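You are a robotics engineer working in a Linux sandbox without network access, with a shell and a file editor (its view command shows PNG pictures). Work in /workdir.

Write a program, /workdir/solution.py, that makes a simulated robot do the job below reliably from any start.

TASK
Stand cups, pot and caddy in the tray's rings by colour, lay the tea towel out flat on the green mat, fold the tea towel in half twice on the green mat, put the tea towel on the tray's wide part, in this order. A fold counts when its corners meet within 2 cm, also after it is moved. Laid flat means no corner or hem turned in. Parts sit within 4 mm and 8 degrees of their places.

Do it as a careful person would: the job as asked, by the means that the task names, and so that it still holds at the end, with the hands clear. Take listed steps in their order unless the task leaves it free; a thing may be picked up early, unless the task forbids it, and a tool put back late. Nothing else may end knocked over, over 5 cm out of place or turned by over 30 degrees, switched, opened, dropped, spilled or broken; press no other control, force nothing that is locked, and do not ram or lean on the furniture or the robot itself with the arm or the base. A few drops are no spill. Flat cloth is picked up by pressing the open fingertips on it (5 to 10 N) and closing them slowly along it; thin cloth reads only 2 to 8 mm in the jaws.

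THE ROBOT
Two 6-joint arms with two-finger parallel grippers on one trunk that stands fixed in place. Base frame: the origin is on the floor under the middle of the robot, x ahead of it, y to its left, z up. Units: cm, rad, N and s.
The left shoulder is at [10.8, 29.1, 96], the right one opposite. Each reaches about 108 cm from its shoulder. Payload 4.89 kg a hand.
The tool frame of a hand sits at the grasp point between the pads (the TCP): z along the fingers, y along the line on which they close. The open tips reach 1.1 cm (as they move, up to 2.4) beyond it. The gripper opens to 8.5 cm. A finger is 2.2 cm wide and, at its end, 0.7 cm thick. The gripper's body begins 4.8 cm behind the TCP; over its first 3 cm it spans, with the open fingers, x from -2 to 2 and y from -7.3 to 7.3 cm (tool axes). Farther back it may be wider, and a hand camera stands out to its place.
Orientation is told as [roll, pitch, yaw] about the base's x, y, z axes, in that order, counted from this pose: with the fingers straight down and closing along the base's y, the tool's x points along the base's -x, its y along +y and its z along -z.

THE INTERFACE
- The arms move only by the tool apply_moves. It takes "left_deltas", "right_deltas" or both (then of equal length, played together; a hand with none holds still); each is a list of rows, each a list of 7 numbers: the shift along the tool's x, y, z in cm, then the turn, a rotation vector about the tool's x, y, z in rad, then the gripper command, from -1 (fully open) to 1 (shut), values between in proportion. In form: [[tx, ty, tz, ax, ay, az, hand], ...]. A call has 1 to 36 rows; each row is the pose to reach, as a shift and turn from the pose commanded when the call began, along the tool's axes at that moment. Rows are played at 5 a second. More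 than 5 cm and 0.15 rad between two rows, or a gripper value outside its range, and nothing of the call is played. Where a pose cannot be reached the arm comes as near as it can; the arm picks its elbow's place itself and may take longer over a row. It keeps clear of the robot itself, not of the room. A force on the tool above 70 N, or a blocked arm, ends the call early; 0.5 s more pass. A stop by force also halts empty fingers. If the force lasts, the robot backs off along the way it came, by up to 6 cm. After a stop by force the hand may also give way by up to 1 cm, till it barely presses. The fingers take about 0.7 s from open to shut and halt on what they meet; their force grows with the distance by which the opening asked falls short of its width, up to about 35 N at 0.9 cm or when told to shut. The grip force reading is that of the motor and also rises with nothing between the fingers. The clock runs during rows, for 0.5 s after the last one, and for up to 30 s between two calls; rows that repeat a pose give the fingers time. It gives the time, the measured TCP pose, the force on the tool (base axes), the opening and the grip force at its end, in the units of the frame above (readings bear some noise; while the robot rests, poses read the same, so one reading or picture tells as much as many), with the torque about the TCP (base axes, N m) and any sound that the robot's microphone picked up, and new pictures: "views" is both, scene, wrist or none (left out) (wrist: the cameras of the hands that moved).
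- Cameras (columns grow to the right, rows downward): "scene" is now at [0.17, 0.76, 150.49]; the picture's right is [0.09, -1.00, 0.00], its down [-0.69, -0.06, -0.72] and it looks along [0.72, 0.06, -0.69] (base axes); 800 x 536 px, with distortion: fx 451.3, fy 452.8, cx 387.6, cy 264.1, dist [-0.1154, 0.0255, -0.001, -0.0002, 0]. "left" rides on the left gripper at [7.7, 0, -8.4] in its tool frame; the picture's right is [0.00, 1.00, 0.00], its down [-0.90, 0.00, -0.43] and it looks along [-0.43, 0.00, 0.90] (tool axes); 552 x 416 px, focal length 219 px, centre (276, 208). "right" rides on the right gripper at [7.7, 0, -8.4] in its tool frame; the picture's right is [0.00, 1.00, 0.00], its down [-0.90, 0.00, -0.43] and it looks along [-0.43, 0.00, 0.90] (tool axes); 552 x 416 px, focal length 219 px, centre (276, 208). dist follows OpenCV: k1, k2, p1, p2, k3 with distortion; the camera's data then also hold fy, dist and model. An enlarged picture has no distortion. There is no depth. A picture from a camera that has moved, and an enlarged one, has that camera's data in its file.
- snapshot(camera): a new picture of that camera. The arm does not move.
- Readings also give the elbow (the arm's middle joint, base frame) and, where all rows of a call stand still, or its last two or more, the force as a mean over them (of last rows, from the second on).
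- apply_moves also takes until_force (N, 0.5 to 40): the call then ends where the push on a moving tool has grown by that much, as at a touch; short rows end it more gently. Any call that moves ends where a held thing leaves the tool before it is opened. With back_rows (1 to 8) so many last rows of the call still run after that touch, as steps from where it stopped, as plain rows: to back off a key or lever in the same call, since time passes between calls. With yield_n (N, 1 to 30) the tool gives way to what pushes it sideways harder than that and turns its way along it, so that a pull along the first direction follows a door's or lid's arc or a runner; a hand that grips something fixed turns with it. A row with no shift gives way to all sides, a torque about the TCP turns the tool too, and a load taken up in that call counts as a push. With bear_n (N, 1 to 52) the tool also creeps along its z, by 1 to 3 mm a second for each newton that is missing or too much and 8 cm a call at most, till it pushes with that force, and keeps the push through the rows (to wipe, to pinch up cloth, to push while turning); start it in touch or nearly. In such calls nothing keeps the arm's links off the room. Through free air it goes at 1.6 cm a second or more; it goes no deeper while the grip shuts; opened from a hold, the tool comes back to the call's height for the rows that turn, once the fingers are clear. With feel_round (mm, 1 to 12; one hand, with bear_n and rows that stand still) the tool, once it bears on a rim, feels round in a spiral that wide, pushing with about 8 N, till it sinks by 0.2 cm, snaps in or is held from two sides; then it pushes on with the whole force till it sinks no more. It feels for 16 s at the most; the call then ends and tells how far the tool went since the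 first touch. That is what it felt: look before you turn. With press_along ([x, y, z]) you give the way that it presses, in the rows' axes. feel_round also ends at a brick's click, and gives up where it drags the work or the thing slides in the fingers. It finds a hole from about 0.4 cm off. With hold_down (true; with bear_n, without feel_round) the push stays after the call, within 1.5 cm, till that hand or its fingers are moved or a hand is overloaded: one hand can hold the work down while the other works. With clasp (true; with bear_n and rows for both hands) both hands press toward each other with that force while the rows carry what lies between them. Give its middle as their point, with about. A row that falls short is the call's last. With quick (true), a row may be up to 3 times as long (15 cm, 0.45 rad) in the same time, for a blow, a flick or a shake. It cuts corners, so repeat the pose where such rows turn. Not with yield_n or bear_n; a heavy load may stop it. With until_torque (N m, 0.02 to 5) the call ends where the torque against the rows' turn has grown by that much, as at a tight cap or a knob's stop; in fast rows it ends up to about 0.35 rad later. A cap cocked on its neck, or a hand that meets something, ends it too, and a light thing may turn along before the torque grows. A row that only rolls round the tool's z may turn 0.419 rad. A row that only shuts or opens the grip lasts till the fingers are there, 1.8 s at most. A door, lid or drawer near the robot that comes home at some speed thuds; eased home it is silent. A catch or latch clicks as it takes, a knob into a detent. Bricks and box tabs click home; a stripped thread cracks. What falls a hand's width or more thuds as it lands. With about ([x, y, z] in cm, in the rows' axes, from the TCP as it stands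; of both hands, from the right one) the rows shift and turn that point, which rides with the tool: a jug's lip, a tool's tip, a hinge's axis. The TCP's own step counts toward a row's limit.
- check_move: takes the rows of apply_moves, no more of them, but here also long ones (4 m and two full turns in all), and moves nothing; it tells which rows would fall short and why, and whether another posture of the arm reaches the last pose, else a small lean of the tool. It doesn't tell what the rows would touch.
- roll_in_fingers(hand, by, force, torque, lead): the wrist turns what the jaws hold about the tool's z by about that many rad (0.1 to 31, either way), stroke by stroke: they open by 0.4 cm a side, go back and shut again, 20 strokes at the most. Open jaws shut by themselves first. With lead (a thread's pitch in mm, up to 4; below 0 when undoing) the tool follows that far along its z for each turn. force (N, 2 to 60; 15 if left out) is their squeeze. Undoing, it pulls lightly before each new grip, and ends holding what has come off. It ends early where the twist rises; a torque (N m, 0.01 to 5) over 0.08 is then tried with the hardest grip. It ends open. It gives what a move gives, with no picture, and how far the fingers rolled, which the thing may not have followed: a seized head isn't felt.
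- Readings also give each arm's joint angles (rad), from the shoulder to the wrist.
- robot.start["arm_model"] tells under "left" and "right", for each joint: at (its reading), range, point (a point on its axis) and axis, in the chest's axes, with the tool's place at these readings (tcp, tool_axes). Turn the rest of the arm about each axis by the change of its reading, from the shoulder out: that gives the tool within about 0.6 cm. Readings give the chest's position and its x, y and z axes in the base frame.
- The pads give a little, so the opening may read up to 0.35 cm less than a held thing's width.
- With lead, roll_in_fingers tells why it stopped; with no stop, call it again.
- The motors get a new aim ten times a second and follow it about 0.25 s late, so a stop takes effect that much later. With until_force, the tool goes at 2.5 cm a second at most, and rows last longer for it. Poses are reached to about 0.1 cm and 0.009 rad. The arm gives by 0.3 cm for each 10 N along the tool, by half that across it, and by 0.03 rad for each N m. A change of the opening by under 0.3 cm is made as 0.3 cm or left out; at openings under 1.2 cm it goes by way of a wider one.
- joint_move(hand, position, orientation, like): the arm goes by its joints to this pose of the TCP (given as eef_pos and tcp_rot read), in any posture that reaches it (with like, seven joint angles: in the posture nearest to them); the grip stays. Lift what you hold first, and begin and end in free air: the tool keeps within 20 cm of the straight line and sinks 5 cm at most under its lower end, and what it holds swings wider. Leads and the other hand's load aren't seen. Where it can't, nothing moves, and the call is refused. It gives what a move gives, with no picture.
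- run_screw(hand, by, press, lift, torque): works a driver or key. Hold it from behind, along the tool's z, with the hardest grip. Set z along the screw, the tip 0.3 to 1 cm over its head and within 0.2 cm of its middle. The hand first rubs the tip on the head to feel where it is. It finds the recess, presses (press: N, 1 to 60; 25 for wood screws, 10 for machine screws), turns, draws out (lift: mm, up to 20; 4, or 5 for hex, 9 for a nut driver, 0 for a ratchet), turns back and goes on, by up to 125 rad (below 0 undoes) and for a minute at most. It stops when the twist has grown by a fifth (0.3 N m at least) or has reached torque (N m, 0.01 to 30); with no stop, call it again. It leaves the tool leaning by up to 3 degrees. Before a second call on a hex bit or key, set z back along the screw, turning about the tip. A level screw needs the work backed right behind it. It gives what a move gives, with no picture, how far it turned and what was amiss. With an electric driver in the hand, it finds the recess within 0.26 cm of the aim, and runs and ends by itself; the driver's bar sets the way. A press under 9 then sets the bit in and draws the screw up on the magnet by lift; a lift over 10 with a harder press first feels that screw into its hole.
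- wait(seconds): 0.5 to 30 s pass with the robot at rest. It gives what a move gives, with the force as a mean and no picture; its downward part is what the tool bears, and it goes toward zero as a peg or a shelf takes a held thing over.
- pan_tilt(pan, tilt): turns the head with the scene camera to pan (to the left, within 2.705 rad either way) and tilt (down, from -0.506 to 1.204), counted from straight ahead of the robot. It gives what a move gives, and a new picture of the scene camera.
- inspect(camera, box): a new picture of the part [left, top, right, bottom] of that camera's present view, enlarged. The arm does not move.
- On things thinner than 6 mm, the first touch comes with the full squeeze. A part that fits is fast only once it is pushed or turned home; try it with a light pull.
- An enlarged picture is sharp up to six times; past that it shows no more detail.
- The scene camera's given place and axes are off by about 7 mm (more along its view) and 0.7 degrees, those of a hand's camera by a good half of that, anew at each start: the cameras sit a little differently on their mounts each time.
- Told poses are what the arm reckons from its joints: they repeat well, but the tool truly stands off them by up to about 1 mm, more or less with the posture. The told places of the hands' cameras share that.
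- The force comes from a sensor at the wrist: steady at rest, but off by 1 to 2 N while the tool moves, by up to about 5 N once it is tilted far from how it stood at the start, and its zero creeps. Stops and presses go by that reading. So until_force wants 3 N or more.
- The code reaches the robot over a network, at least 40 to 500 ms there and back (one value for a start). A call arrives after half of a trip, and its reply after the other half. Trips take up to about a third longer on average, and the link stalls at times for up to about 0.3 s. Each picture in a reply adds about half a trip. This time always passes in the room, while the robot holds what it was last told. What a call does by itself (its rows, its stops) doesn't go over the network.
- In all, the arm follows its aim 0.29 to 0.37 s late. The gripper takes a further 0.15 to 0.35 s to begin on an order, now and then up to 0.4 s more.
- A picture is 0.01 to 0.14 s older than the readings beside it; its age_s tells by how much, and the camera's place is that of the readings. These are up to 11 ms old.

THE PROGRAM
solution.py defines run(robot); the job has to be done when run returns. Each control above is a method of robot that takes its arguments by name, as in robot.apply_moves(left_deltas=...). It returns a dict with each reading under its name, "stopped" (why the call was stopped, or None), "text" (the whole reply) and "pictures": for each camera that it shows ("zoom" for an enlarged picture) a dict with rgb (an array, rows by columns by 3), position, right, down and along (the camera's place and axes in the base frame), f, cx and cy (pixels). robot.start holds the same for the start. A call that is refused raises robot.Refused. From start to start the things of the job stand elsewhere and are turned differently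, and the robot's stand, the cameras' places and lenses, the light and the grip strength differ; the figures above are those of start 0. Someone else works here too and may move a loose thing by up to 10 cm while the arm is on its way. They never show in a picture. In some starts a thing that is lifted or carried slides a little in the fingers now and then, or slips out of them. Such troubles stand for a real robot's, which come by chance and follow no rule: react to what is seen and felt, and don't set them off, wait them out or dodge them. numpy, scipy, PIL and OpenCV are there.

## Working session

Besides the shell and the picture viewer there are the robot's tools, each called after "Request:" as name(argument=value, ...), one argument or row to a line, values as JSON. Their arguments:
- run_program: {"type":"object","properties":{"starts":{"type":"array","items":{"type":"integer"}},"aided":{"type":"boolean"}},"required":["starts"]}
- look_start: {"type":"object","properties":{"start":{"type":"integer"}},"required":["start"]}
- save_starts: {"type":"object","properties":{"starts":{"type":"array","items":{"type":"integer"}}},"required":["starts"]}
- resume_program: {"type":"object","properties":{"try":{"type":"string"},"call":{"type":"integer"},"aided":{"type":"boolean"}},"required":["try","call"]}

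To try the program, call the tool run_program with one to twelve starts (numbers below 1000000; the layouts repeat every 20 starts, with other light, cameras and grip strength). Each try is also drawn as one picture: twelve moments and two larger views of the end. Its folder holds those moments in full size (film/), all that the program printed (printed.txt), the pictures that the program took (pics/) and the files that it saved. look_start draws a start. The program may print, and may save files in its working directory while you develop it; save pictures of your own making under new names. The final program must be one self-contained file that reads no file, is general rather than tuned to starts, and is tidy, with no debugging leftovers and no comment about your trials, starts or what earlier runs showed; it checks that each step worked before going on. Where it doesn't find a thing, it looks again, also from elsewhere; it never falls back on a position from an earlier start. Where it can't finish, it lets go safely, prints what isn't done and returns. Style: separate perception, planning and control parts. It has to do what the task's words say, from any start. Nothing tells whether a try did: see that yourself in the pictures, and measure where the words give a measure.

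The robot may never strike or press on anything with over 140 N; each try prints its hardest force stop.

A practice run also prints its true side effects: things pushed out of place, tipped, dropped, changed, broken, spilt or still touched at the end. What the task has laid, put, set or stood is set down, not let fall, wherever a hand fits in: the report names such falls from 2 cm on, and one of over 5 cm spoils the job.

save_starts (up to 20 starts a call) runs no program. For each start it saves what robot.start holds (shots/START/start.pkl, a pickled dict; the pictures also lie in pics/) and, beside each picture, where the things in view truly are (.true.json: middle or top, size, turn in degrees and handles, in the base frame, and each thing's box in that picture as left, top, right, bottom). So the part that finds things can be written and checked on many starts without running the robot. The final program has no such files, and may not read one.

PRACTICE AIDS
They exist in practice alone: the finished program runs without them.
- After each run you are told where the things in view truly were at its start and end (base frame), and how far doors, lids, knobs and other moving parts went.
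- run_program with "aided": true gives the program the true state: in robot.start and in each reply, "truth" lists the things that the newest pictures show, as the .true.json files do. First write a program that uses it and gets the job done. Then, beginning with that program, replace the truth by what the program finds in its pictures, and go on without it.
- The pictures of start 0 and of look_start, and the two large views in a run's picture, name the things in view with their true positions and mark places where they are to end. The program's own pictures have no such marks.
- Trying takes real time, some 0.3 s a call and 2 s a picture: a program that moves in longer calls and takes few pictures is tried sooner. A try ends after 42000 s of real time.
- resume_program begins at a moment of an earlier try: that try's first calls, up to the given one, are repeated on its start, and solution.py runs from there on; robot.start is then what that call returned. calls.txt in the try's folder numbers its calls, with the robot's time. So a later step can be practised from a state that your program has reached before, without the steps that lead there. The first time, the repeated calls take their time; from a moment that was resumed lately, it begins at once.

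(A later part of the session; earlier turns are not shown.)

```bash
cd /workdir; ls runs/023_start26 | head -50; cat tmp/st.sh tmp/lg.sh tmp/mont.py; for s in 26 51 53 56 59 35 24; do echo == $s; grep -E "^(FLAT|HALF|PACKET|TRAY|SNAP|TOWEL|VARIANT|PRINT|CYCLE)" runs/023_start$s/log.txt | cut -c1-330; done
```

```text
calls.txt
film
film.png
log.txt
pics
printed.txt
solution.py
state.pkl
top01.png
top02.png
top03.png
top04.png
top05.png
top06.png
top07.png
top08.png
top09.png
top10.png
top11.png
top12.png
top13.png
top14.png
top15.png
top16.png
top17.png
top18.png
top19.png
top20.png
top21.png
top22.png
top23.png
#!/bin/bash
# st.sh RUN: towel-stage summary
python3 - "$@" <<'P'
import sys,re
L=open(f'/workdir/runs/{sys.argv[1]}/log.txt').read().split('\n'); on=False; real=0; act=''
for l in L:
    m=re.match(r'\s*\d+ real +(\d+)',l)
    if m: real=int(m[1])
    if 'VARIANT' in l: print(l)
    if 'STAGE fold_onto_tray' in l: on=True
    if not on: continue
    m=re.match(r'STAGE (fetch|spread|slide|fold_f|fold_s|tow|free)',l)
    if m: act+=m[1]+' '
    if '> plan_lift' in l: act+='lift '
    if '> plan_squaring' in l: act+='square '
    m=re.search(r'> plan_spread .*array\(\[ ?(-?1)',l)
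    if m: act+='way'+m[1]+' '
    m=re.search(r'> pull_taut ([\d.]+)',l)
    if m: act+='span%.1f '%float(m[1])
    if l.startswith('PRINT'): act+='!'+l.split(': ',1)[-1][:38]+'! '
    m=re.search(r'> look_at_\w+ (top\d+) area (\d+) (.*)SPREAD(.*)',l)
    if m:
        a=int(m[2]); det=re.sub(r'(\.\d)\d',r'\1',m[3]) if a>1000 or 'fold' in act or 'tow' in act else ''
        print(real,act,m[1],a,re.sub(' +',' ',det+(m[4] if 'fold' in act or 'tow' in act or a>1240 else ''))); act=''
P
#!/bin/bash
# lg.sh RUN FROM TO [WIDTH]: compact log
sed -n "$2,$3p" /workdir/runs/$1/log.txt | sed -e 's/np.float64(\([^)]*\))/\1/g; s/array(\(\[[^]]*\]\))/\1/g; s/\([0-9]\.[0-9][0-9]\)[0-9]\+/\1/g; s/ real / /; s/, /,/g; s/  */ /g; s/stopped in row/STOP/; s/ g[0-9.-]*//g' | cut -c1-${4:-260}
import sys
from PIL import Image, ImageDraw
def mont(files, out, cols=3, w=None):
    ims=[Image.open(f).convert('RGB') for f in files]
    if w: ims=[im.resize((w,int(im.height*w/im.width)),Image.LANCZOS) for im in ims]
    cw=max(i.width for i in ims); ch=max(i.height for i in ims)
    rows=(len(ims)+cols-1)//cols
    W=Image.new('RGB',(cw*cols,ch*rows)); d=ImageDraw.Draw(W)
    for k,(im,f) in enumerate(zip(ims,files)):
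        W.paste(im,((k%cols)*cw,(k//cols)*ch)); d.text(((k%cols)*cw+3,(k//cols)*ch+2),f.replace('runs/','').replace('pics/','').replace('.png',''),fill=(255,255,0),stroke_width=1,stroke_fill=(0,0,0))
    W.save(out)
if __name__=='__main__':
    mont(sys.argv[3:],'/workdir/tmp/m.png',int(sys.argv[1]),int(sys.argv[2]) or None)
== 26
VARIANT 3 f1 6.0 f2 6.0 lean2 0.6
PRINT Looking again: the cup is no longer where it was.
FLAT [[62.4, -42.0, 72.1], [91.5, -41.4, 72.1], [91.3, 2.2, 72.1], [61.7, 1.2, 72.3]]
TOWEL flat {'centre': [76.7, -20.0, 72.1], 'corners': [[91.5, -41.4, 72.1], [91.3, 2.2, 72.1], [61.7, 1.2, 72.3], [62.4, -42.0, 72.1]], 'top_z': 72.8, 'lies_open': 1.0}
SNAP take_cloth [[62.4, -39.0, 72.1], [91.5, -38.4, 72.1], [91.5, -0.9, 72.1], [61.9, -1.9, 72.2]] SPREAD [29.1 29.6 37.1 37.5 47.9 47. ] [0.39, 0.39] [[63.8, -20.4, 72.2], [89.8, -19.9, 72.1]]
SNAP carry_cloth [[60.3, -40.3, 76.8], [89.0, -39.3, 76.6], [89.8, -39.4, 76.2], [60.9, -38.6, 76.9]] SPREAD [28.7 28.9  1.8  0.8 29.5 28.1] [0.31, 0.39] [[62.1, -39.5, 95.3], [88.0, -39.5, 95.1]]
SNAP carry_cloth [[60.2, -26.6, 72.2], [89.6, -26.5, 72.3], [90.2, -26.5, 72.1], [60.5, -26.2, 72.1]] SPREAD [29.4 29.7  0.5  0.6 30.  29.1] [0.31, 0.39] [[62.2, -8.0, 73.5], [88.1, -8.1, 73.5]]
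HALF [[60.2, -26.6, 72.2], [89.6, -26.5, 72.3], [90.2, -26.5, 72.1], [60.5, -26.2, 72.1]]
TOWEL half {'centre': [75.1, -16.2, 72.2], 'corners': [[90.2, -26.5, 72.1], [89.8, -6.3, 72.1], [60.4, -6.3, 72.1], [60.2, -26.6, 72.2]], 'top_z': 73.7, 'lies_open': 0.49}
SNAP take_cloth [[63.2, -26.7, 72.3], [86.8, -26.3, 72.2], [88.9, -25.8, 72.1], [63.4, -26.3, 72.1]] SPREAD [23.6 25.5  0.4  2.2 25.7 23.4] [0.67, 0.39] [[75.3, -8.5, 72.3], [75.1, -24.8, 72.2]]
SNAP carry_cloth [[85.7, -26.8, 75.2], [87.7, -26.2, 75.2], [86.6, -26.1, 72.1], [86.7, -26.1, 74.9]] SPREAD [2.1 0.1 1.2 1.1 1.1 1. ] [0.64, 0.39] [[86.4, -8.4, 86.6], [86.4, -24.8, 86.8]]
SNAP carry_cloth [[74.1, -26.5, 72.1], [75.2, -26.2, 72.3], [78.5, -26.0, 72.1], [75.2, -26.2, 72.1]] SPREAD [1.1 3.3 1.1 3.3 4.4 0. ] [0.64, 0.39] [[63.4, -8.7, 73.6], [63.4, -24.7, 73.6]]
PRINT Beginning anew with the towel: the folded towel's corners do not meet.
FLAT [[62.8, -40.7, 72.1], [91.8, -40.3, 72.1], [91.9, 2.8, 73.0], [62.5, 2.6, 72.1]]
TOWEL flat {'centre': [77.1, -18.9, 72.1], 'corners': [[91.8, -40.3, 72.1], [91.9, 2.8, 73.0], [62.5, 2.6, 72.1], [62.8, -40.7, 72.1]], 'top_z': 73.0, 'lies_open': 0.99}
SNAP take_cloth [[62.8, -37.8, 72.1], [91.8, -37.4, 72.1], [91.8, -0.3, 73.0], [62.6, -0.9, 72.1]] SPREAD [29.  29.2 36.9 37.1 47.4 46.7] [0.36, 0.36] [[64.4, -19.1, 72.2], [90.2, -18.9, 72.1]]
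SNAP carry_cloth [[60.4, -40.3, 76.6], [88.9, -39.2, 76.7], [89.7, -39.0, 76.7], [60.9, -38.8, 76.8]] SPREAD [28.5 28.8  1.6  0.8 29.3 28. ] [0.36, 0.36] [[62.4, -39.5, 95.1], [87.9, -39.3, 95.2]]
SNAP carry_cloth [[60.4, -26.8, 72.3], [89.7, -26.5, 72.1], [90.0, -26.3, 72.1], [60.3, -26.5, 72.2]] SPREAD [29.3 29.7  0.3  0.4 29.6 29.4] [0.36, 0.36] [[62.3, -8.1, 73.4], [87.9, -8.0, 73.6]]
HALF [[60.4, -26.9, 72.3], [89.7, -26.5, 72.1], [90.0, -26.3, 72.1], [60.3, -26.5, 72.2]]
TOWEL half {'centre': [75.0, -16.4, 72.3], 'corners': [[90.0, -26.3, 72.1], [89.3, -6.3, 72.1], [60.1, -6.7, 72.1], [60.4, -26.9, 72.3]], 'top_z': 73.7, 'lies_open': 0.48}
SNAP take_cloth [[63.3, -26.8, 72.4], [86.7, -26.8, 72.2], [87.0, -26.7, 72.1], [63.2, -26.4, 72.2]] SPREAD [23.4 23.8  0.4  0.3 23.7 23.5] [0.36, 0.53] [[75.1, -8.7, 72.3], [75.1, -25.0, 72.2]]
SNAP carry_cloth [[85.6, -27.1, 75.3], [86.5, -25.9, 75.9], [86.1, -26.8, 75.2], [85.7, -26.3, 74.9]] SPREAD [1.5 0.6 0.8 1.  0.6 0.9] [0.36, 0.53] [[86.4, -8.7, 86.7], [86.2, -25.0, 86.8]]
SNAP carry_cloth [[74.2, -27.0, 72.1], [74.7, -26.0, 72.5], [75.2, -26.6, 72.3], [74.9, -26.5, 72.1]] SPREAD [1.1 0.3 0.9 0.8 1.1 0.5] [0.36, 0.48] [[63.5, -8.7, 73.4], [63.5, -24.9, 73.6]]
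PACKET [[74.2, -27.0, 72.1], [74.7, -26.1, 72.5], [75.2, -26.6, 72.3], [74.9, -26.5, 72.1]] SPREAD [1.  0.3 0.9 0.7 1.1 0.4]
TOWEL packet {'centre': [68.2, -16.4, 72.5], 'corners': [[75.2, -26.6, 72.3], [75.3, -6.4, 72.4], [61.5, -6.9, 73.6], [60.7, -26.8, 73.7]], 'top_z': 74.7, 'lies_open': 0.24}
SNAP take_cloth [[73.9, -28.2, 72.1], [74.5, -27.1, 72.5], [75.0, -27.4, 72.3], [74.6, -27.7, 72.1]] SPREAD [1.3 0.5 0.9 0.6 1.4 0.6] [0.64, 2.8] [[68.3, -16.0, 72.5]]
SNAP carry_cloth [[97.1, -3.1, 72.1], [98.2, -1.8, 72.6], [98.8, -2.1, 72.4], [98.0, -2.7, 72.2]] SPREAD [1.7 1.  1.  0.7 2.  0.9] [0.48, 2.8] [[96.2, 9.6, 76.6]]
SNAP carry_cloth [[102.3, 18.0, 72.8], [103.4, 21.1, 73.1], [104.0, 20.9, 72.8], [103.1, 19.6, 72.8]] SPREAD [3.3 1.6 1.8 0.6 3.4 1.5] [0.48, 2.8] [[96.0, 31.3, 73.9]]
TRAY [[102.3, 18.4, 72.9], [103.5, 21.4, 73.1], [104.1, 21.2, 72.8], [103.1, 19.9, 72.8]] SPREAD [3.2 1.6 1.7 0.6 3.3 1.6] [95.96 31.14] [-0.02  1.  ]
TOWEL tray {'centre': [96.1, 28.2, 73.7], 'corners': [[102.3, 18.4, 72.9], [101.9, 36.7, 74.6], [90.1, 33.7, 74.1], [89.9, 18.6, 74.3]], 'top_z': 77.2, 'lies_open': 0.19}
CYCLE DONE SPREAD [3.2 1.6 1.7 0.6 3.3 1.6]
PRINT Done.
== 51
VARIANT 8 f1 4.3 f2 8.4 lean2 0.95
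FLAT [[86.2, -37.1, 72.1], [56.9, -36.4, 72.1], [57.6, 6.5, 72.9], [86.7, 6.4, 72.1]]
TOWEL flat {'centre': [71.9, -15.1, 72.1], 'corners': [[86.2, -37.1, 72.1], [86.7, 6.4, 72.1], [57.6, 6.5, 72.9], [56.9, -36.4, 72.1]], 'top_z': 73.2, 'lies_open': 1.0}
SNAP take_cloth [[86.5, -35.3, 72.1], [57.1, -34.7, 72.1], [57.5, 4.8, 72.9], [86.7, 4.6, 72.1]] SPREAD [29.4 29.2 39.9 39.5 49.5 49.2] [0.29, 0.32] [[59.0, -14.9, 72.2], [85.0, -15.3, 72.2]]
SNAP carry_cloth [[84.7, -41.2, 75.0], [56.1, -40.5, 75.5], [56.0, -39.6, 75.1], [84.6, -39.2, 74.9]] SPREAD [28.6 28.6  2.   0.9 28.7 28.5] [0.29, 0.29] [[57.6, -39.5, 95.2], [83.2, -39.5, 95.3]]
SNAP carry_cloth [[85.3, -28.1, 72.2], [56.0, -28.1, 72.2], [55.4, -27.7, 72.1], [84.9, -28.0, 72.1]] SPREAD [29.3 29.5  0.4  0.7 29.9 28.9] [0.29, 0.29] [[57.6, -8.0, 73.6], [83.3, -8.0, 73.6]]
HALF [[85.3, -28.1, 72.2], [56.0, -28.1, 72.2], [55.4, -27.7, 72.1], [84.9, -28.0, 72.1]]
TOWEL half {'centre': [70.4, -17.7, 72.2], 'corners': [[85.3, -28.1, 72.2], [85.3, -6.4, 72.1], [55.5, -6.9, 73.3], [55.4, -27.7, 72.1]], 'top_z': 73.3, 'lies_open': 0.52}
SNAP take_cloth [[82.4, -27.9, 72.2], [60.5, -28.4, 72.4], [59.4, -28.0, 72.1], [82.0, -27.8, 72.1]] SPREAD [21.9 22.6  0.4  1.2 23.  21.5] [0.61, 0.43] [[70.5, -8.5, 72.3], [70.8, -26.3, 72.3]]
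SNAP carry_cloth [[82.7, -26.6, 75.3], [80.5, -27.2, 76.4], [81.8, -26.6, 75.0], [82.1, -27.6, 74.7]] SPREAD [2.3 1.  1.2 1.4 0.9 1.6] [0.43, 0.43] [[81.6, -8.5, 86.9], [81.6, -26.3, 86.9]]
SNAP carry_cloth [[70.3, -26.4, 72.4], [68.0, -27.6, 72.3], [70.5, -26.4, 72.1], [70.6, -27.5, 72.2]] SPREAD [2.6 1.1 1.1 2.8 0.2 2.6] [0.4, 0.4] [[58.6, -8.5, 74.0], [58.7, -26.1, 74.0]]
PACKET [[70.1, -26.5, 72.5], [68.0, -27.5, 72.3], [70.6, -26.4, 72.1], [70.6, -27.5, 72.2]] SPREAD [2.3 1.1 1.1 2.8 0.5 2.6]
TOWEL packet {'centre': [62.6, -17.3, 72.7], 'corners': [[70.6, -27.5, 72.2], [67.5, -6.1, 72.1], [55.9, -6.4, 72.2], [55.8, -28.0, 73.3]], 'top_z': 75.7, 'lies_open': 0.25}
SNAP take_cloth [[70.1, -26.9, 72.5], [68.2, -27.8, 72.3], [70.7, -26.7, 72.1], [70.6, -27.8, 72.2]] SPREAD [2.1 1.1 1.  2.7 0.6 2.4] [0.94, 2.81] [[63.1, -15.9, 72.4]]
SNAP carry_cloth [[101.3, 5.6, 72.4], [98.9, 4.7, 72.5], [101.8, 5.3, 72.1], [101.5, 4.5, 72.2]] SPREAD [2.6 0.9 1.1 3.  0.6 2.6] [0.65, 2.81] [[97.2, 16.6, 77.0]]
SNAP carry_cloth [[105.1, 29.1, 73.0], [103.2, 26.3, 73.3], [105.5, 28.7, 72.7], [105.6, 28.0, 72.9]] SPREAD [3.4 0.7 1.2 3.3 0.6 2.9] [0.76, 2.81] [[95.9, 38.5, 73.9]]
TRAY [[105.1, 29.2, 73.0], [103.1, 26.5, 73.3], [105.5, 28.9, 72.7], [105.6, 28.1, 72.8]] SPREAD [3.4 0.8 1.2 3.4 0.5 3. ] [95.84 37.65] [-0.07  1.  ]
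TOWEL tray {'centre': [96.5, 35.4, 73.6], 'corners': [[105.6, 28.1, 72.8], [102.0, 45.3, 74.1], [88.8, 40.1, 73.9], [90.2, 24.6, 72.9]], 'top_z': 76.8, 'lies_open': 0.22}
PRINT Beginning anew with the towel: the folded towel's corners do not meet.
PRINT Looking again: the left arm fell short of a pose.
FLAT [[86.5, 6.9, 72.1], [57.2, 6.0, 72.9], [58.5, -37.2, 72.9], [87.7, -35.9, 72.3]]
TOWEL flat {'centre': [72.5, -15.0, 72.2], 'corners': [[87.7, -35.9, 72.3], [86.5, 6.9, 72.1], [57.2, 6.0, 72.9], [58.5, -37.2, 72.9]], 'top_z': 72.9, 'lies_open': 0.99}
SNAP take_cloth [[86.7, 5.2, 72.1], [57.4, 4.1, 72.9], [58.5, -35.5, 72.9], [87.7, -34.2, 72.3]] SPREAD [29.3 29.2 39.4 39.6 49.5 48.8] [0.29, 0.29] [[59.8, -15.5, 72.2], [85.5, -14.5, 72.2]]
SNAP carry_cloth [[85.2, -38.7, 75.3], [56.1, -38.7, 75.3], [55.6, -39.9, 74.9], [84.4, -40.2, 75.2]] SPREAD [29.1 28.8  1.7  1.3 29.6 28.3] [0.29, 0.29] [[57.6, -39.5, 95.2], [83.1, -39.5, 95.4]]
SNAP carry_cloth [[85.5, -27.7, 72.1], [55.9, -28.1, 72.1], [55.7, -28.4, 73.0], [84.9, -27.9, 72.5]] SPREAD [29.6 29.2  0.6  0.4 29.8 29. ] [0.29, 0.29] [[57.6, -8.1, 73.6], [83.1, -7.9, 73.7]]
HALF [[85.5, -27.7, 72.1], [55.9, -28.1, 72.1], [55.8, -28.4, 73.0], [84.9, -27.9, 72.5]]
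TOWEL half {'centre': [70.5, -17.7, 72.2], 'corners': [[85.5, -27.7, 72.1], [85.1, -6.4, 72.8], [55.6, -6.7, 72.7], [55.8, -28.4, 73.0]], 'top_z': 73.0, 'lies_open': 0.51}
SNAP take_cloth [[82.3, -27.4, 72.4], [59.7, -28.3, 72.1], [59.5, -28.6, 73.0], [81.4, -27.7, 72.6]] SPREAD [22.6 21.9  0.9  0.4 22.8 21.7] [0.43, 0.86] [[70.6, -8.6, 72.3], [70.8, -26.2, 72.3]]
SNAP take_cloth [[82.2, -26.9, 72.5], [59.5, -28.2, 72.1], [59.7, -28.5, 73.0], [81.0, -27.3, 72.5]] SPREAD [22.7 21.3  1.3  0.4 22.6 21.5] [0.4, 1.12] [[69.4, -8.6, 72.3], [70.5, -26.2, 72.3]]
== 53
VARIANT 9 f1 6.0 f2 6.0 lean2 0.95
PRINT Looking again: the cup is no longer where it was.
FLAT [[62.9, -35.4, 72.1], [91.7, -34.9, 72.1], [91.7, 8.6, 72.1], [62.1, 7.5, 72.5]]
TOWEL flat {'centre': [77.1, -13.6, 72.1], 'corners': [[91.7, -34.9, 72.1], [91.7, 8.6, 72.1], [62.1, 7.5, 72.5], [62.9, -35.4, 72.1]], 'top_z': 72.8, 'lies_open': 0.99}
SNAP take_cloth [[63.0, -32.5, 72.1], [92.0, -31.8, 72.1], [91.9, 5.7, 72.1], [62.4, 4.4, 72.5]] SPREAD [29.  29.5 36.9 37.5 47.9 46.8] [0.4, 0.52] [[64.4, -13.9, 72.2], [90.4, -13.3, 72.2]]
SNAP carry_cloth [[61.6, -38.3, 76.7], [89.0, -39.1, 77.0], [89.7, -39.3, 76.4], [61.0, -37.5, 77.1]] SPREAD [27.4 28.8  1.   0.7 28.1 28. ] [0.4, 0.32] [[62.3, -39.5, 95.2], [88.0, -39.4, 95.4]]
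SNAP carry_cloth [[60.8, -26.7, 72.2], [89.9, -26.5, 72.1], [90.5, -26.3, 72.1], [60.8, -26.0, 72.1]] SPREAD [29.1 29.7  0.7  0.6 29.7 29.1] [0.4, 0.32] [[62.5, -8.1, 73.6], [88.1, -7.9, 73.7]]
HALF [[60.8, -26.7, 72.2], [89.9, -26.5, 72.1], [90.5, -26.3, 72.1], [60.8, -26.0, 72.1]]
TOWEL half {'centre': [75.4, -16.2, 72.3], 'corners': [[90.5, -26.3, 72.1], [89.9, -6.1, 72.2], [60.7, -6.1, 72.1], [60.8, -26.7, 72.2]], 'top_z': 74.3, 'lies_open': 0.48}
SNAP take_cloth [[63.8, -26.8, 72.1], [87.0, -26.5, 72.1], [89.0, -25.4, 72.5], [63.6, -26.0, 72.1]] SPREAD [23.2 25.4  0.8  2.3 25.2 23.4] [0.48, 0.36] [[75.5, -8.1, 72.2], [75.5, -24.9, 72.3]]
SNAP carry_cloth [[86.2, -26.5, 75.4], [87.1, -25.2, 75.3], [87.0, -23.9, 72.3], [86.1, -25.7, 74.9]] SPREAD [1.6 2.  0.8 1.3 2.7 1.1] [0.48, 0.36] [[86.5, -8.0, 86.8], [86.5, -24.9, 86.9]]
SNAP carry_cloth [[74.6, -26.5, 72.1], [75.1, -26.2, 72.1], [78.2, -24.2, 72.3], [75.4, -25.4, 72.5]] SPREAD [0.6 3.  1.4 3.7 4.3 0.9] [0.44, 0.36] [[63.6, -8.1, 73.9], [63.6, -24.9, 74.1]]
PRINT Beginning anew with the towel: the folded towel's corners do not meet.
PRINT Looking again: the fingers did not catch the towel.
FLAT [[63.3, -36.8, 72.1], [90.3, -35.2, 72.1], [91.9, 7.0, 72.5], [62.5, 6.4, 72.7]]
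TOWEL flat {'centre': [77.2, -15.0, 72.2], 'corners': [[91.9, -35.2, 72.5], [91.9, 7.0, 72.5], [62.5, 6.4, 72.7], [63.3, -36.8, 72.1]], 'top_z': 73.1, 'lies_open': 0.99}
== 56
VARIANT 10 f1 4.3 f2 6.0 lean2 0.95
PRINT Looking again: the caddy is no longer where it was.
PRINT Looking again: the fingers did not catch the towel.
FLAT [[56.8, -37.9, 72.1], [86.3, -37.6, 72.1], [85.8, 5.8, 72.1], [56.3, 5.3, 72.1]]
TOWEL flat {'centre': [71.3, -16.0, 72.1], 'corners': [[86.3, -37.6, 72.1], [85.8, 5.8, 72.1], [56.3, 5.3, 72.1], [56.8, -37.9, 72.1]], 'top_z': 72.6, 'lies_open': 0.99}
SNAP take_cloth [[56.8, -36.2, 72.1], [86.2, -35.8, 72.1], [85.9, 4.1, 72.1], [56.4, 3.4, 72.1]] SPREAD [29.4 29.5 39.6 39.9 49.7 49.2] [0.32, 0.29] [[58.5, -16.1, 72.1], [84.4, -15.8, 72.2]]
SNAP carry_cloth [[55.6, -41.4, 75.5], [84.6, -39.8, 75.0], [84.4, -39.4, 75.1], [56.0, -41.4, 75.3]] SPREAD [29.  28.5  0.4  0.4 28.9 28.6] [0.24, 0.29] [[57.5, -39.5, 95.2], [83.3, -39.4, 95.4]]
SNAP carry_cloth [[55.8, -28.3, 72.3], [85.2, -28.1, 72.5], [85.6, -27.6, 72.4], [56.1, -28.0, 72.1]] SPREAD [29.4 29.5  0.4  0.6 29.8 29.1] [0.24, 0.29] [[57.5, -8.1, 73.6], [83.4, -7.9, 73.8]]
HALF [[55.8, -28.3, 72.3], [85.2, -28.1, 72.4], [85.6, -27.6, 72.4], [56.1, -28.0, 72.1]]
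TOWEL half {'centre': [70.6, -17.7, 72.2], 'corners': [[85.2, -28.1, 72.4], [85.3, -6.5, 73.1], [55.5, -6.7, 72.1], [55.8, -28.3, 72.3]], 'top_z': 73.1, 'lies_open': 0.52}
SNAP take_cloth [[58.7, -28.1, 72.3], [82.5, -28.0, 72.2], [83.5, -27.3, 72.5], [58.1, -27.7, 72.1]] SPREAD [23.8 25.4  0.7  1.2 24.8 24.4] [0.45, 0.45] [[70.6, -8.5, 72.2], [70.6, -26.3, 72.3]]
SNAP carry_cloth [[81.3, -28.0, 75.1], [82.2, -27.8, 75.2], [82.7, -26.7, 73.8], [81.6, -26.9, 73.5]] SPREAD [0.9 1.1 1.1 1.2 1.9 1.1] [0.45, 0.45] [[81.7, -8.5, 86.9], [81.6, -26.3, 87.0]]
SNAP carry_cloth [[70.0, -27.9, 72.1], [70.4, -28.0, 72.4], [71.9, -26.7, 72.8], [71.9, -27.0, 72.1]] SPREAD [0.4 0.3 2.1 2.  2.2 1.8] [0.45, 0.45] [[58.7, -8.5, 73.8], [58.7, -26.4, 74.1]]
PACKET [[70.0, -27.9, 72.1], [70.4, -28.0, 72.4], [71.9, -26.7, 72.8], [71.9, -27.0, 72.1]] SPREAD [0.4 0.3 2.1 2.  2.2 1.8]
TOWEL packet {'centre': [63.8, -17.5, 72.5], 'corners': [[71.9, -27.0, 72.1], [69.8, -6.3, 72.1], [56.9, -6.7, 72.8], [55.7, -28.1, 73.2]], 'top_z': 74.7, 'lies_open': 0.26}
SNAP take_cloth [[69.7, -28.9, 72.1], [69.9, -28.6, 72.4], [71.7, -27.8, 72.7], [71.6, -28.1, 72.1]] SPREAD [0.4 0.3 2.1 2.  2.3 1.8] [0.72, 2.85] [[63.9, -15.8, 72.3]]
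SNAP carry_cloth [[70.4, 30.3, 72.1], [70.9, 30.8, 72.4], [72.7, 30.4, 72.8], [72.5, 30.0, 72.2]] SPREAD [0.7 0.4 2.1 1.8 2.3 1.8] [0.67, 2.85] [[72.2, 43.3, 77.0]]
SNAP carry_cloth [[78.8, 38.1, 74.1], [80.4, 36.2, 73.1], [80.6, 34.9, 73.3], [79.0, 36.1, 73.0]] SPREAD [2.5 2.  2.  1.3 3.7 1.4] [0.67, 2.85] [[94.1, 39.5, 73.9]]
TRAY [[78.9, 38.0, 73.4], [80.8, 36.1, 73.1], [81.1, 34.8, 73.3], [79.5, 35.9, 72.8]] SPREAD [2.7 1.9 2.2 1.3 3.9 1.3] [93.09 39.86] [ 0.98 -0.18]
TOWEL tray {'centre': [90.4, 40.8, 73.6], 'corners': [[99.8, 44.2, 74.3], [82.0, 49.3, 73.1], [79.5, 35.9, 72.8], [95.4, 32.5, 74.4]], 'top_z': 76.9, 'lies_open': 0.21}
PRINT Beginning anew with the towel: the folded towel's corners do not meet.
PRINT Looking again: the fingers did not catch the towel.
FLAT [[87.3, -37.0, 72.1], [58.8, -36.7, 73.2], [58.1, 5.7, 72.9], [87.1, 6.1, 72.1]]
TOWEL flat {'centre': [72.5, -15.7, 72.2], 'corners': [[87.3, -37.0, 72.1], [87.1, 6.1, 72.1], [58.1, 5.7, 72.9], [59.4, -37.4, 72.1]], 'top_z': 73.2, 'lies_open': 1.0}
SNAP take_cloth [[87.4, -35.3, 72.1], [59.1, -35.0, 73.2], [58.2, 3.9, 72.9], [87.1, 4.3, 72.1]] SPREAD [28.3 28.9 39.6 38.9 48.9 48.3] [0.4, 0.32] [[59.8, -15.6, 72.1], [85.5, -15.6, 72.2]]
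== 59
VARIANT 11 f1 6.0 f2 8.4 lean2 0.95
PRINT Looking again: stopped in row 5 (left hand): the held thing left the tool; the commanded pose is now the measured one.
PRINT Looking again: stopped in row 6 (left hand): the held thing left the tool; the commanded pose is now the measured one.
FLAT [[57.5, -34.5, 72.6], [86.7, -34.4, 72.1], [86.4, 9.1, 72.1], [56.9, 8.7, 72.1]]
TOWEL flat {'centre': [71.9, -12.6, 72.1], 'corners': [[86.7, -34.4, 72.1], [86.4, 9.1, 72.1], [56.9, 8.7, 72.1], [57.5, -34.5, 72.6]], 'top_z': 72.6, 'lies_open': 1.0}
SNAP take_cloth [[57.2, -31.6, 72.6], [86.5, -31.3, 72.1], [86.4, 6.3, 72.1], [56.9, 5.7, 72.1]] SPREAD [29.3 29.5 37.3 37.6 47.8 47.4] [0.25, 0.28] [[59.0, -12.8, 72.3], [84.8, -12.4, 72.2]]
SNAP carry_cloth [[56.3, -39.5, 75.5], [83.8, -43.0, 77.2], [84.5, -40.1, 76.6], [56.0, -39.0, 76.5]] SPREAD [27.7 28.5  0.6  3.  28.2 28.1] [0.25, 0.28] [[57.3, -39.6, 95.1], [83.2, -39.6, 95.3]]
SNAP carry_cloth [[56.3, -27.7, 72.5], [85.6, -26.1, 72.3], [85.2, -26.0, 72.1], [55.8, -26.0, 72.1]] SPREAD [29.3 29.4  1.8  0.4 28.9 29.8] [0.25, 0.28] [[57.4, -7.9, 73.8], [83.1, -7.9, 73.7]]
HALF [[56.3, -27.8, 72.5], [85.6, -26.1, 72.3], [85.2, -26.1, 72.1], [55.8, -26.0, 72.1]]
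TOWEL half {'centre': [70.4, -16.3, 72.3], 'corners': [[85.6, -26.1, 72.3], [85.0, -5.8, 72.2], [55.7, -5.8, 72.1], [56.3, -27.8, 72.5]], 'top_z': 74.0, 'lies_open': 0.48}
SNAP take_cloth [[60.6, -27.7, 72.6], [81.5, -26.7, 72.3], [81.3, -26.4, 72.1], [59.3, -25.5, 72.2]] SPREAD [20.9 22.   2.6  0.4 20.7 22.2] [0.31, 0.47] [[70.3, -8.0, 72.3], [70.8, -25.2, 72.3]]
SNAP carry_cloth [[80.0, -27.7, 76.8], [81.1, -27.7, 76.8], [81.7, -26.2, 75.9], [80.1, -25.0, 75.1]] SPREAD [1.1 2.  2.7 1.6 2.3 2.9] [0.31, 0.43] [[81.4, -8.0, 86.7], [81.5, -25.2, 86.9]]
SNAP carry_cloth [[67.9, -27.8, 72.1], [67.9, -28.2, 72.4], [69.2, -26.6, 72.3], [70.0, -25.0, 72.1]] SPREAD [0.4 1.8 3.5 2.1 1.8 3.8] [0.31, 0.43] [[58.5, -8.1, 73.9], [58.4, -25.2, 74.0]]
PACKET [[68.0, -27.8, 72.1], [68.4, -28.3, 72.1], [69.4, -26.6, 72.3], [70.1, -25.0, 72.1]] SPREAD [0.6 1.7 3.5 2.  1.8 3.7]
TOWEL packet {'centre': [62.4, -16.5, 72.5], 'corners': [[68.4, -28.3, 72.1], [70.6, -6.5, 72.4], [55.9, -5.8, 73.5], [54.9, -27.3, 74.2]], 'top_z': 74.6, 'lies_open': 0.27}
PRINT Beginning anew with the towel: dev: bad packet.
PRINT Looking again: stopped in row 25 (left hand): the held thing left the tool; the commanded pose is now the measured one.
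PRINT Looking again: the left arm fell short of a pose.
PRINT Looking again: the left arm fell short of a pose.
PRINT Looking again: the left arm fell short of a pose.
PRINT Looking again: the towel slipped out of the fingers.
== 35
VARIANT 5 f1 6.0 f2 8.4 lean2 0.6
PRINT Looking again: the tray is no longer where it was.
FLAT [[62.6, -47.5, 72.1], [91.3, -46.3, 72.1], [91.0, -3.5, 72.8], [62.0, -3.9, 72.1]]
TOWEL flat {'centre': [76.9, -25.3, 72.1], 'corners': [[91.3, -46.3, 72.1], [91.0, -3.5, 72.8], [62.0, -3.9, 72.1], [62.6, -47.5, 72.1]], 'top_z': 72.9, 'lies_open': 1.0}
SNAP take_cloth [[62.1, -44.4, 72.1], [91.1, -43.8, 72.1], [91.2, -6.2, 72.7], [62.2, -6.9, 72.1]] SPREAD [29.  29.  37.5 37.6 48.  46.9] [0.33, 0.48] [[64.0, -25.5, 72.2], [89.9, -24.9, 72.2]]
SNAP carry_cloth [[59.2, -36.4, 76.6], [86.7, -39.2, 74.4], [89.4, -39.3, 76.5], [60.9, -37.5, 77.0]] SPREAD [27.6 28.6  2.   2.7 30.3 25.9] [0.33, 0.24] [[62.2, -39.4, 95.4], [88.3, -39.6, 95.3]]
SNAP carry_cloth [[58.4, -26.6, 72.1], [87.3, -28.7, 72.1], [90.1, -25.8, 72.6], [61.0, -25.9, 72.1]] SPREAD [29.  29.1  2.7  4.  31.7 26.4] [0.33, 0.24] [[62.5, -8.0, 73.7], [88.2, -7.9, 73.6]]
PRINT Beginning anew with the towel: the folded towel's corners do not meet.
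FLAT [[62.8, -48.0, 72.1], [90.4, -45.7, 72.1], [90.7, -4.1, 72.1], [61.6, -4.5, 72.1]]
TOWEL flat {'centre': [76.7, -25.9, 72.1], 'corners': [[90.5, -47.2, 72.1], [90.7, -4.1, 72.1], [61.6, -4.5, 72.1], [62.8, -48.0, 72.1]], 'top_z': 72.7, 'lies_open': 0.99}
SNAP take_cloth [[62.8, -45.0, 72.1], [90.2, -42.6, 72.1], [90.9, -6.9, 72.1], [61.8, -7.5, 72.1]] SPREAD [27.5 29.1 37.5 35.7 47.3 45.2] [0.39, 0.39] [[63.8, -26.1, 72.2], [89.5, -25.5, 72.2]]
SNAP carry_cloth [[61.5, -39.0, 76.5], [88.3, -39.5, 77.7], [89.3, -40.1, 76.5], [61.1, -38.5, 77.0]] SPREAD [26.8 28.2  0.6  1.2 27.8 27.2] [0.39, 0.39] [[62.7, -39.3, 95.4], [88.1, -39.5, 95.3]]
SNAP carry_cloth [[61.1, -26.9, 72.3], [88.9, -25.1, 72.4], [90.2, -26.2, 72.6], [60.8, -26.4, 72.1]] SPREAD [27.9 29.4  0.6  1.7 29.1 28.1] [0.39, 0.39] [[62.5, -8.1, 73.6], [88.2, -8.1, 73.7]]
HALF [[61.1, -26.9, 72.3], [88.9, -25.1, 72.4], [90.2, -26.2, 72.6], [60.8, -26.4, 72.1]]
TOWEL half {'centre': [75.5, -16.2, 72.2], 'corners': [[90.2, -26.2, 72.6], [90.3, -6.1, 72.1], [60.6, -6.3, 72.1], [61.1, -26.9, 72.3]], 'top_z': 73.7, 'lies_open': 0.47}
== 24
VARIANT 2 f1 4.3 f2 8.4 lean2 0.6
PRINT Looking again: the caddy is no longer where it was.
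FLAT [[66.7, -37.4, 72.1], [95.3, -36.3, 72.1], [95.9, 6.0, 72.1], [66.5, 6.2, 72.3]]
TOWEL flat {'centre': [81.3, -15.7, 72.1], 'corners': [[94.6, -37.4, 72.4], [95.9, 6.0, 72.1], [66.5, 6.2, 72.3], [66.7, -37.4, 72.1]], 'top_z': 73.4, 'lies_open': 1.0}
SNAP take_cloth [[66.7, -35.6, 72.1], [95.4, -34.4, 72.1], [95.9, 4.2, 72.1], [66.6, 4.3, 72.3]] SPREAD [28.7 29.3 39.9 38.6 49.4 48.2] [0.35, 0.24] [[68.2, -15.6, 72.1], [94.3, -15.6, 72.2]]
SNAP carry_cloth [[65.8, -40.9, 75.9], [93.4, -39.6, 75.9], [94.2, -39.8, 74.9], [65.3, -40.1, 75.5]] SPREAD [27.6 28.9  0.9  0.8 28.4 28.1] [0.24, 0.24] [[67.3, -39.5, 95.3], [93.0, -39.5, 95.2]]
SNAP carry_cloth [[66.0, -27.6, 72.4], [94.4, -26.8, 72.3], [95.4, -27.8, 72.1], [65.8, -28.1, 72.1]] SPREAD [28.4 29.6  0.5  1.4 29.4 28.6] [0.24, 0.24] [[67.3, -8.1, 73.6], [93.1, -7.9, 73.8]]
PRINT Beginning anew with the towel: the left arm fell short of a pose.
PRINT Looking again: the fingers did not catch the towel.
PRINT Looking again: the fingers did not catch the towel.
PRINT Looking again: stopped in row 5 (right hand): the held thing left the tool; the commanded pose is now the measured one.
```

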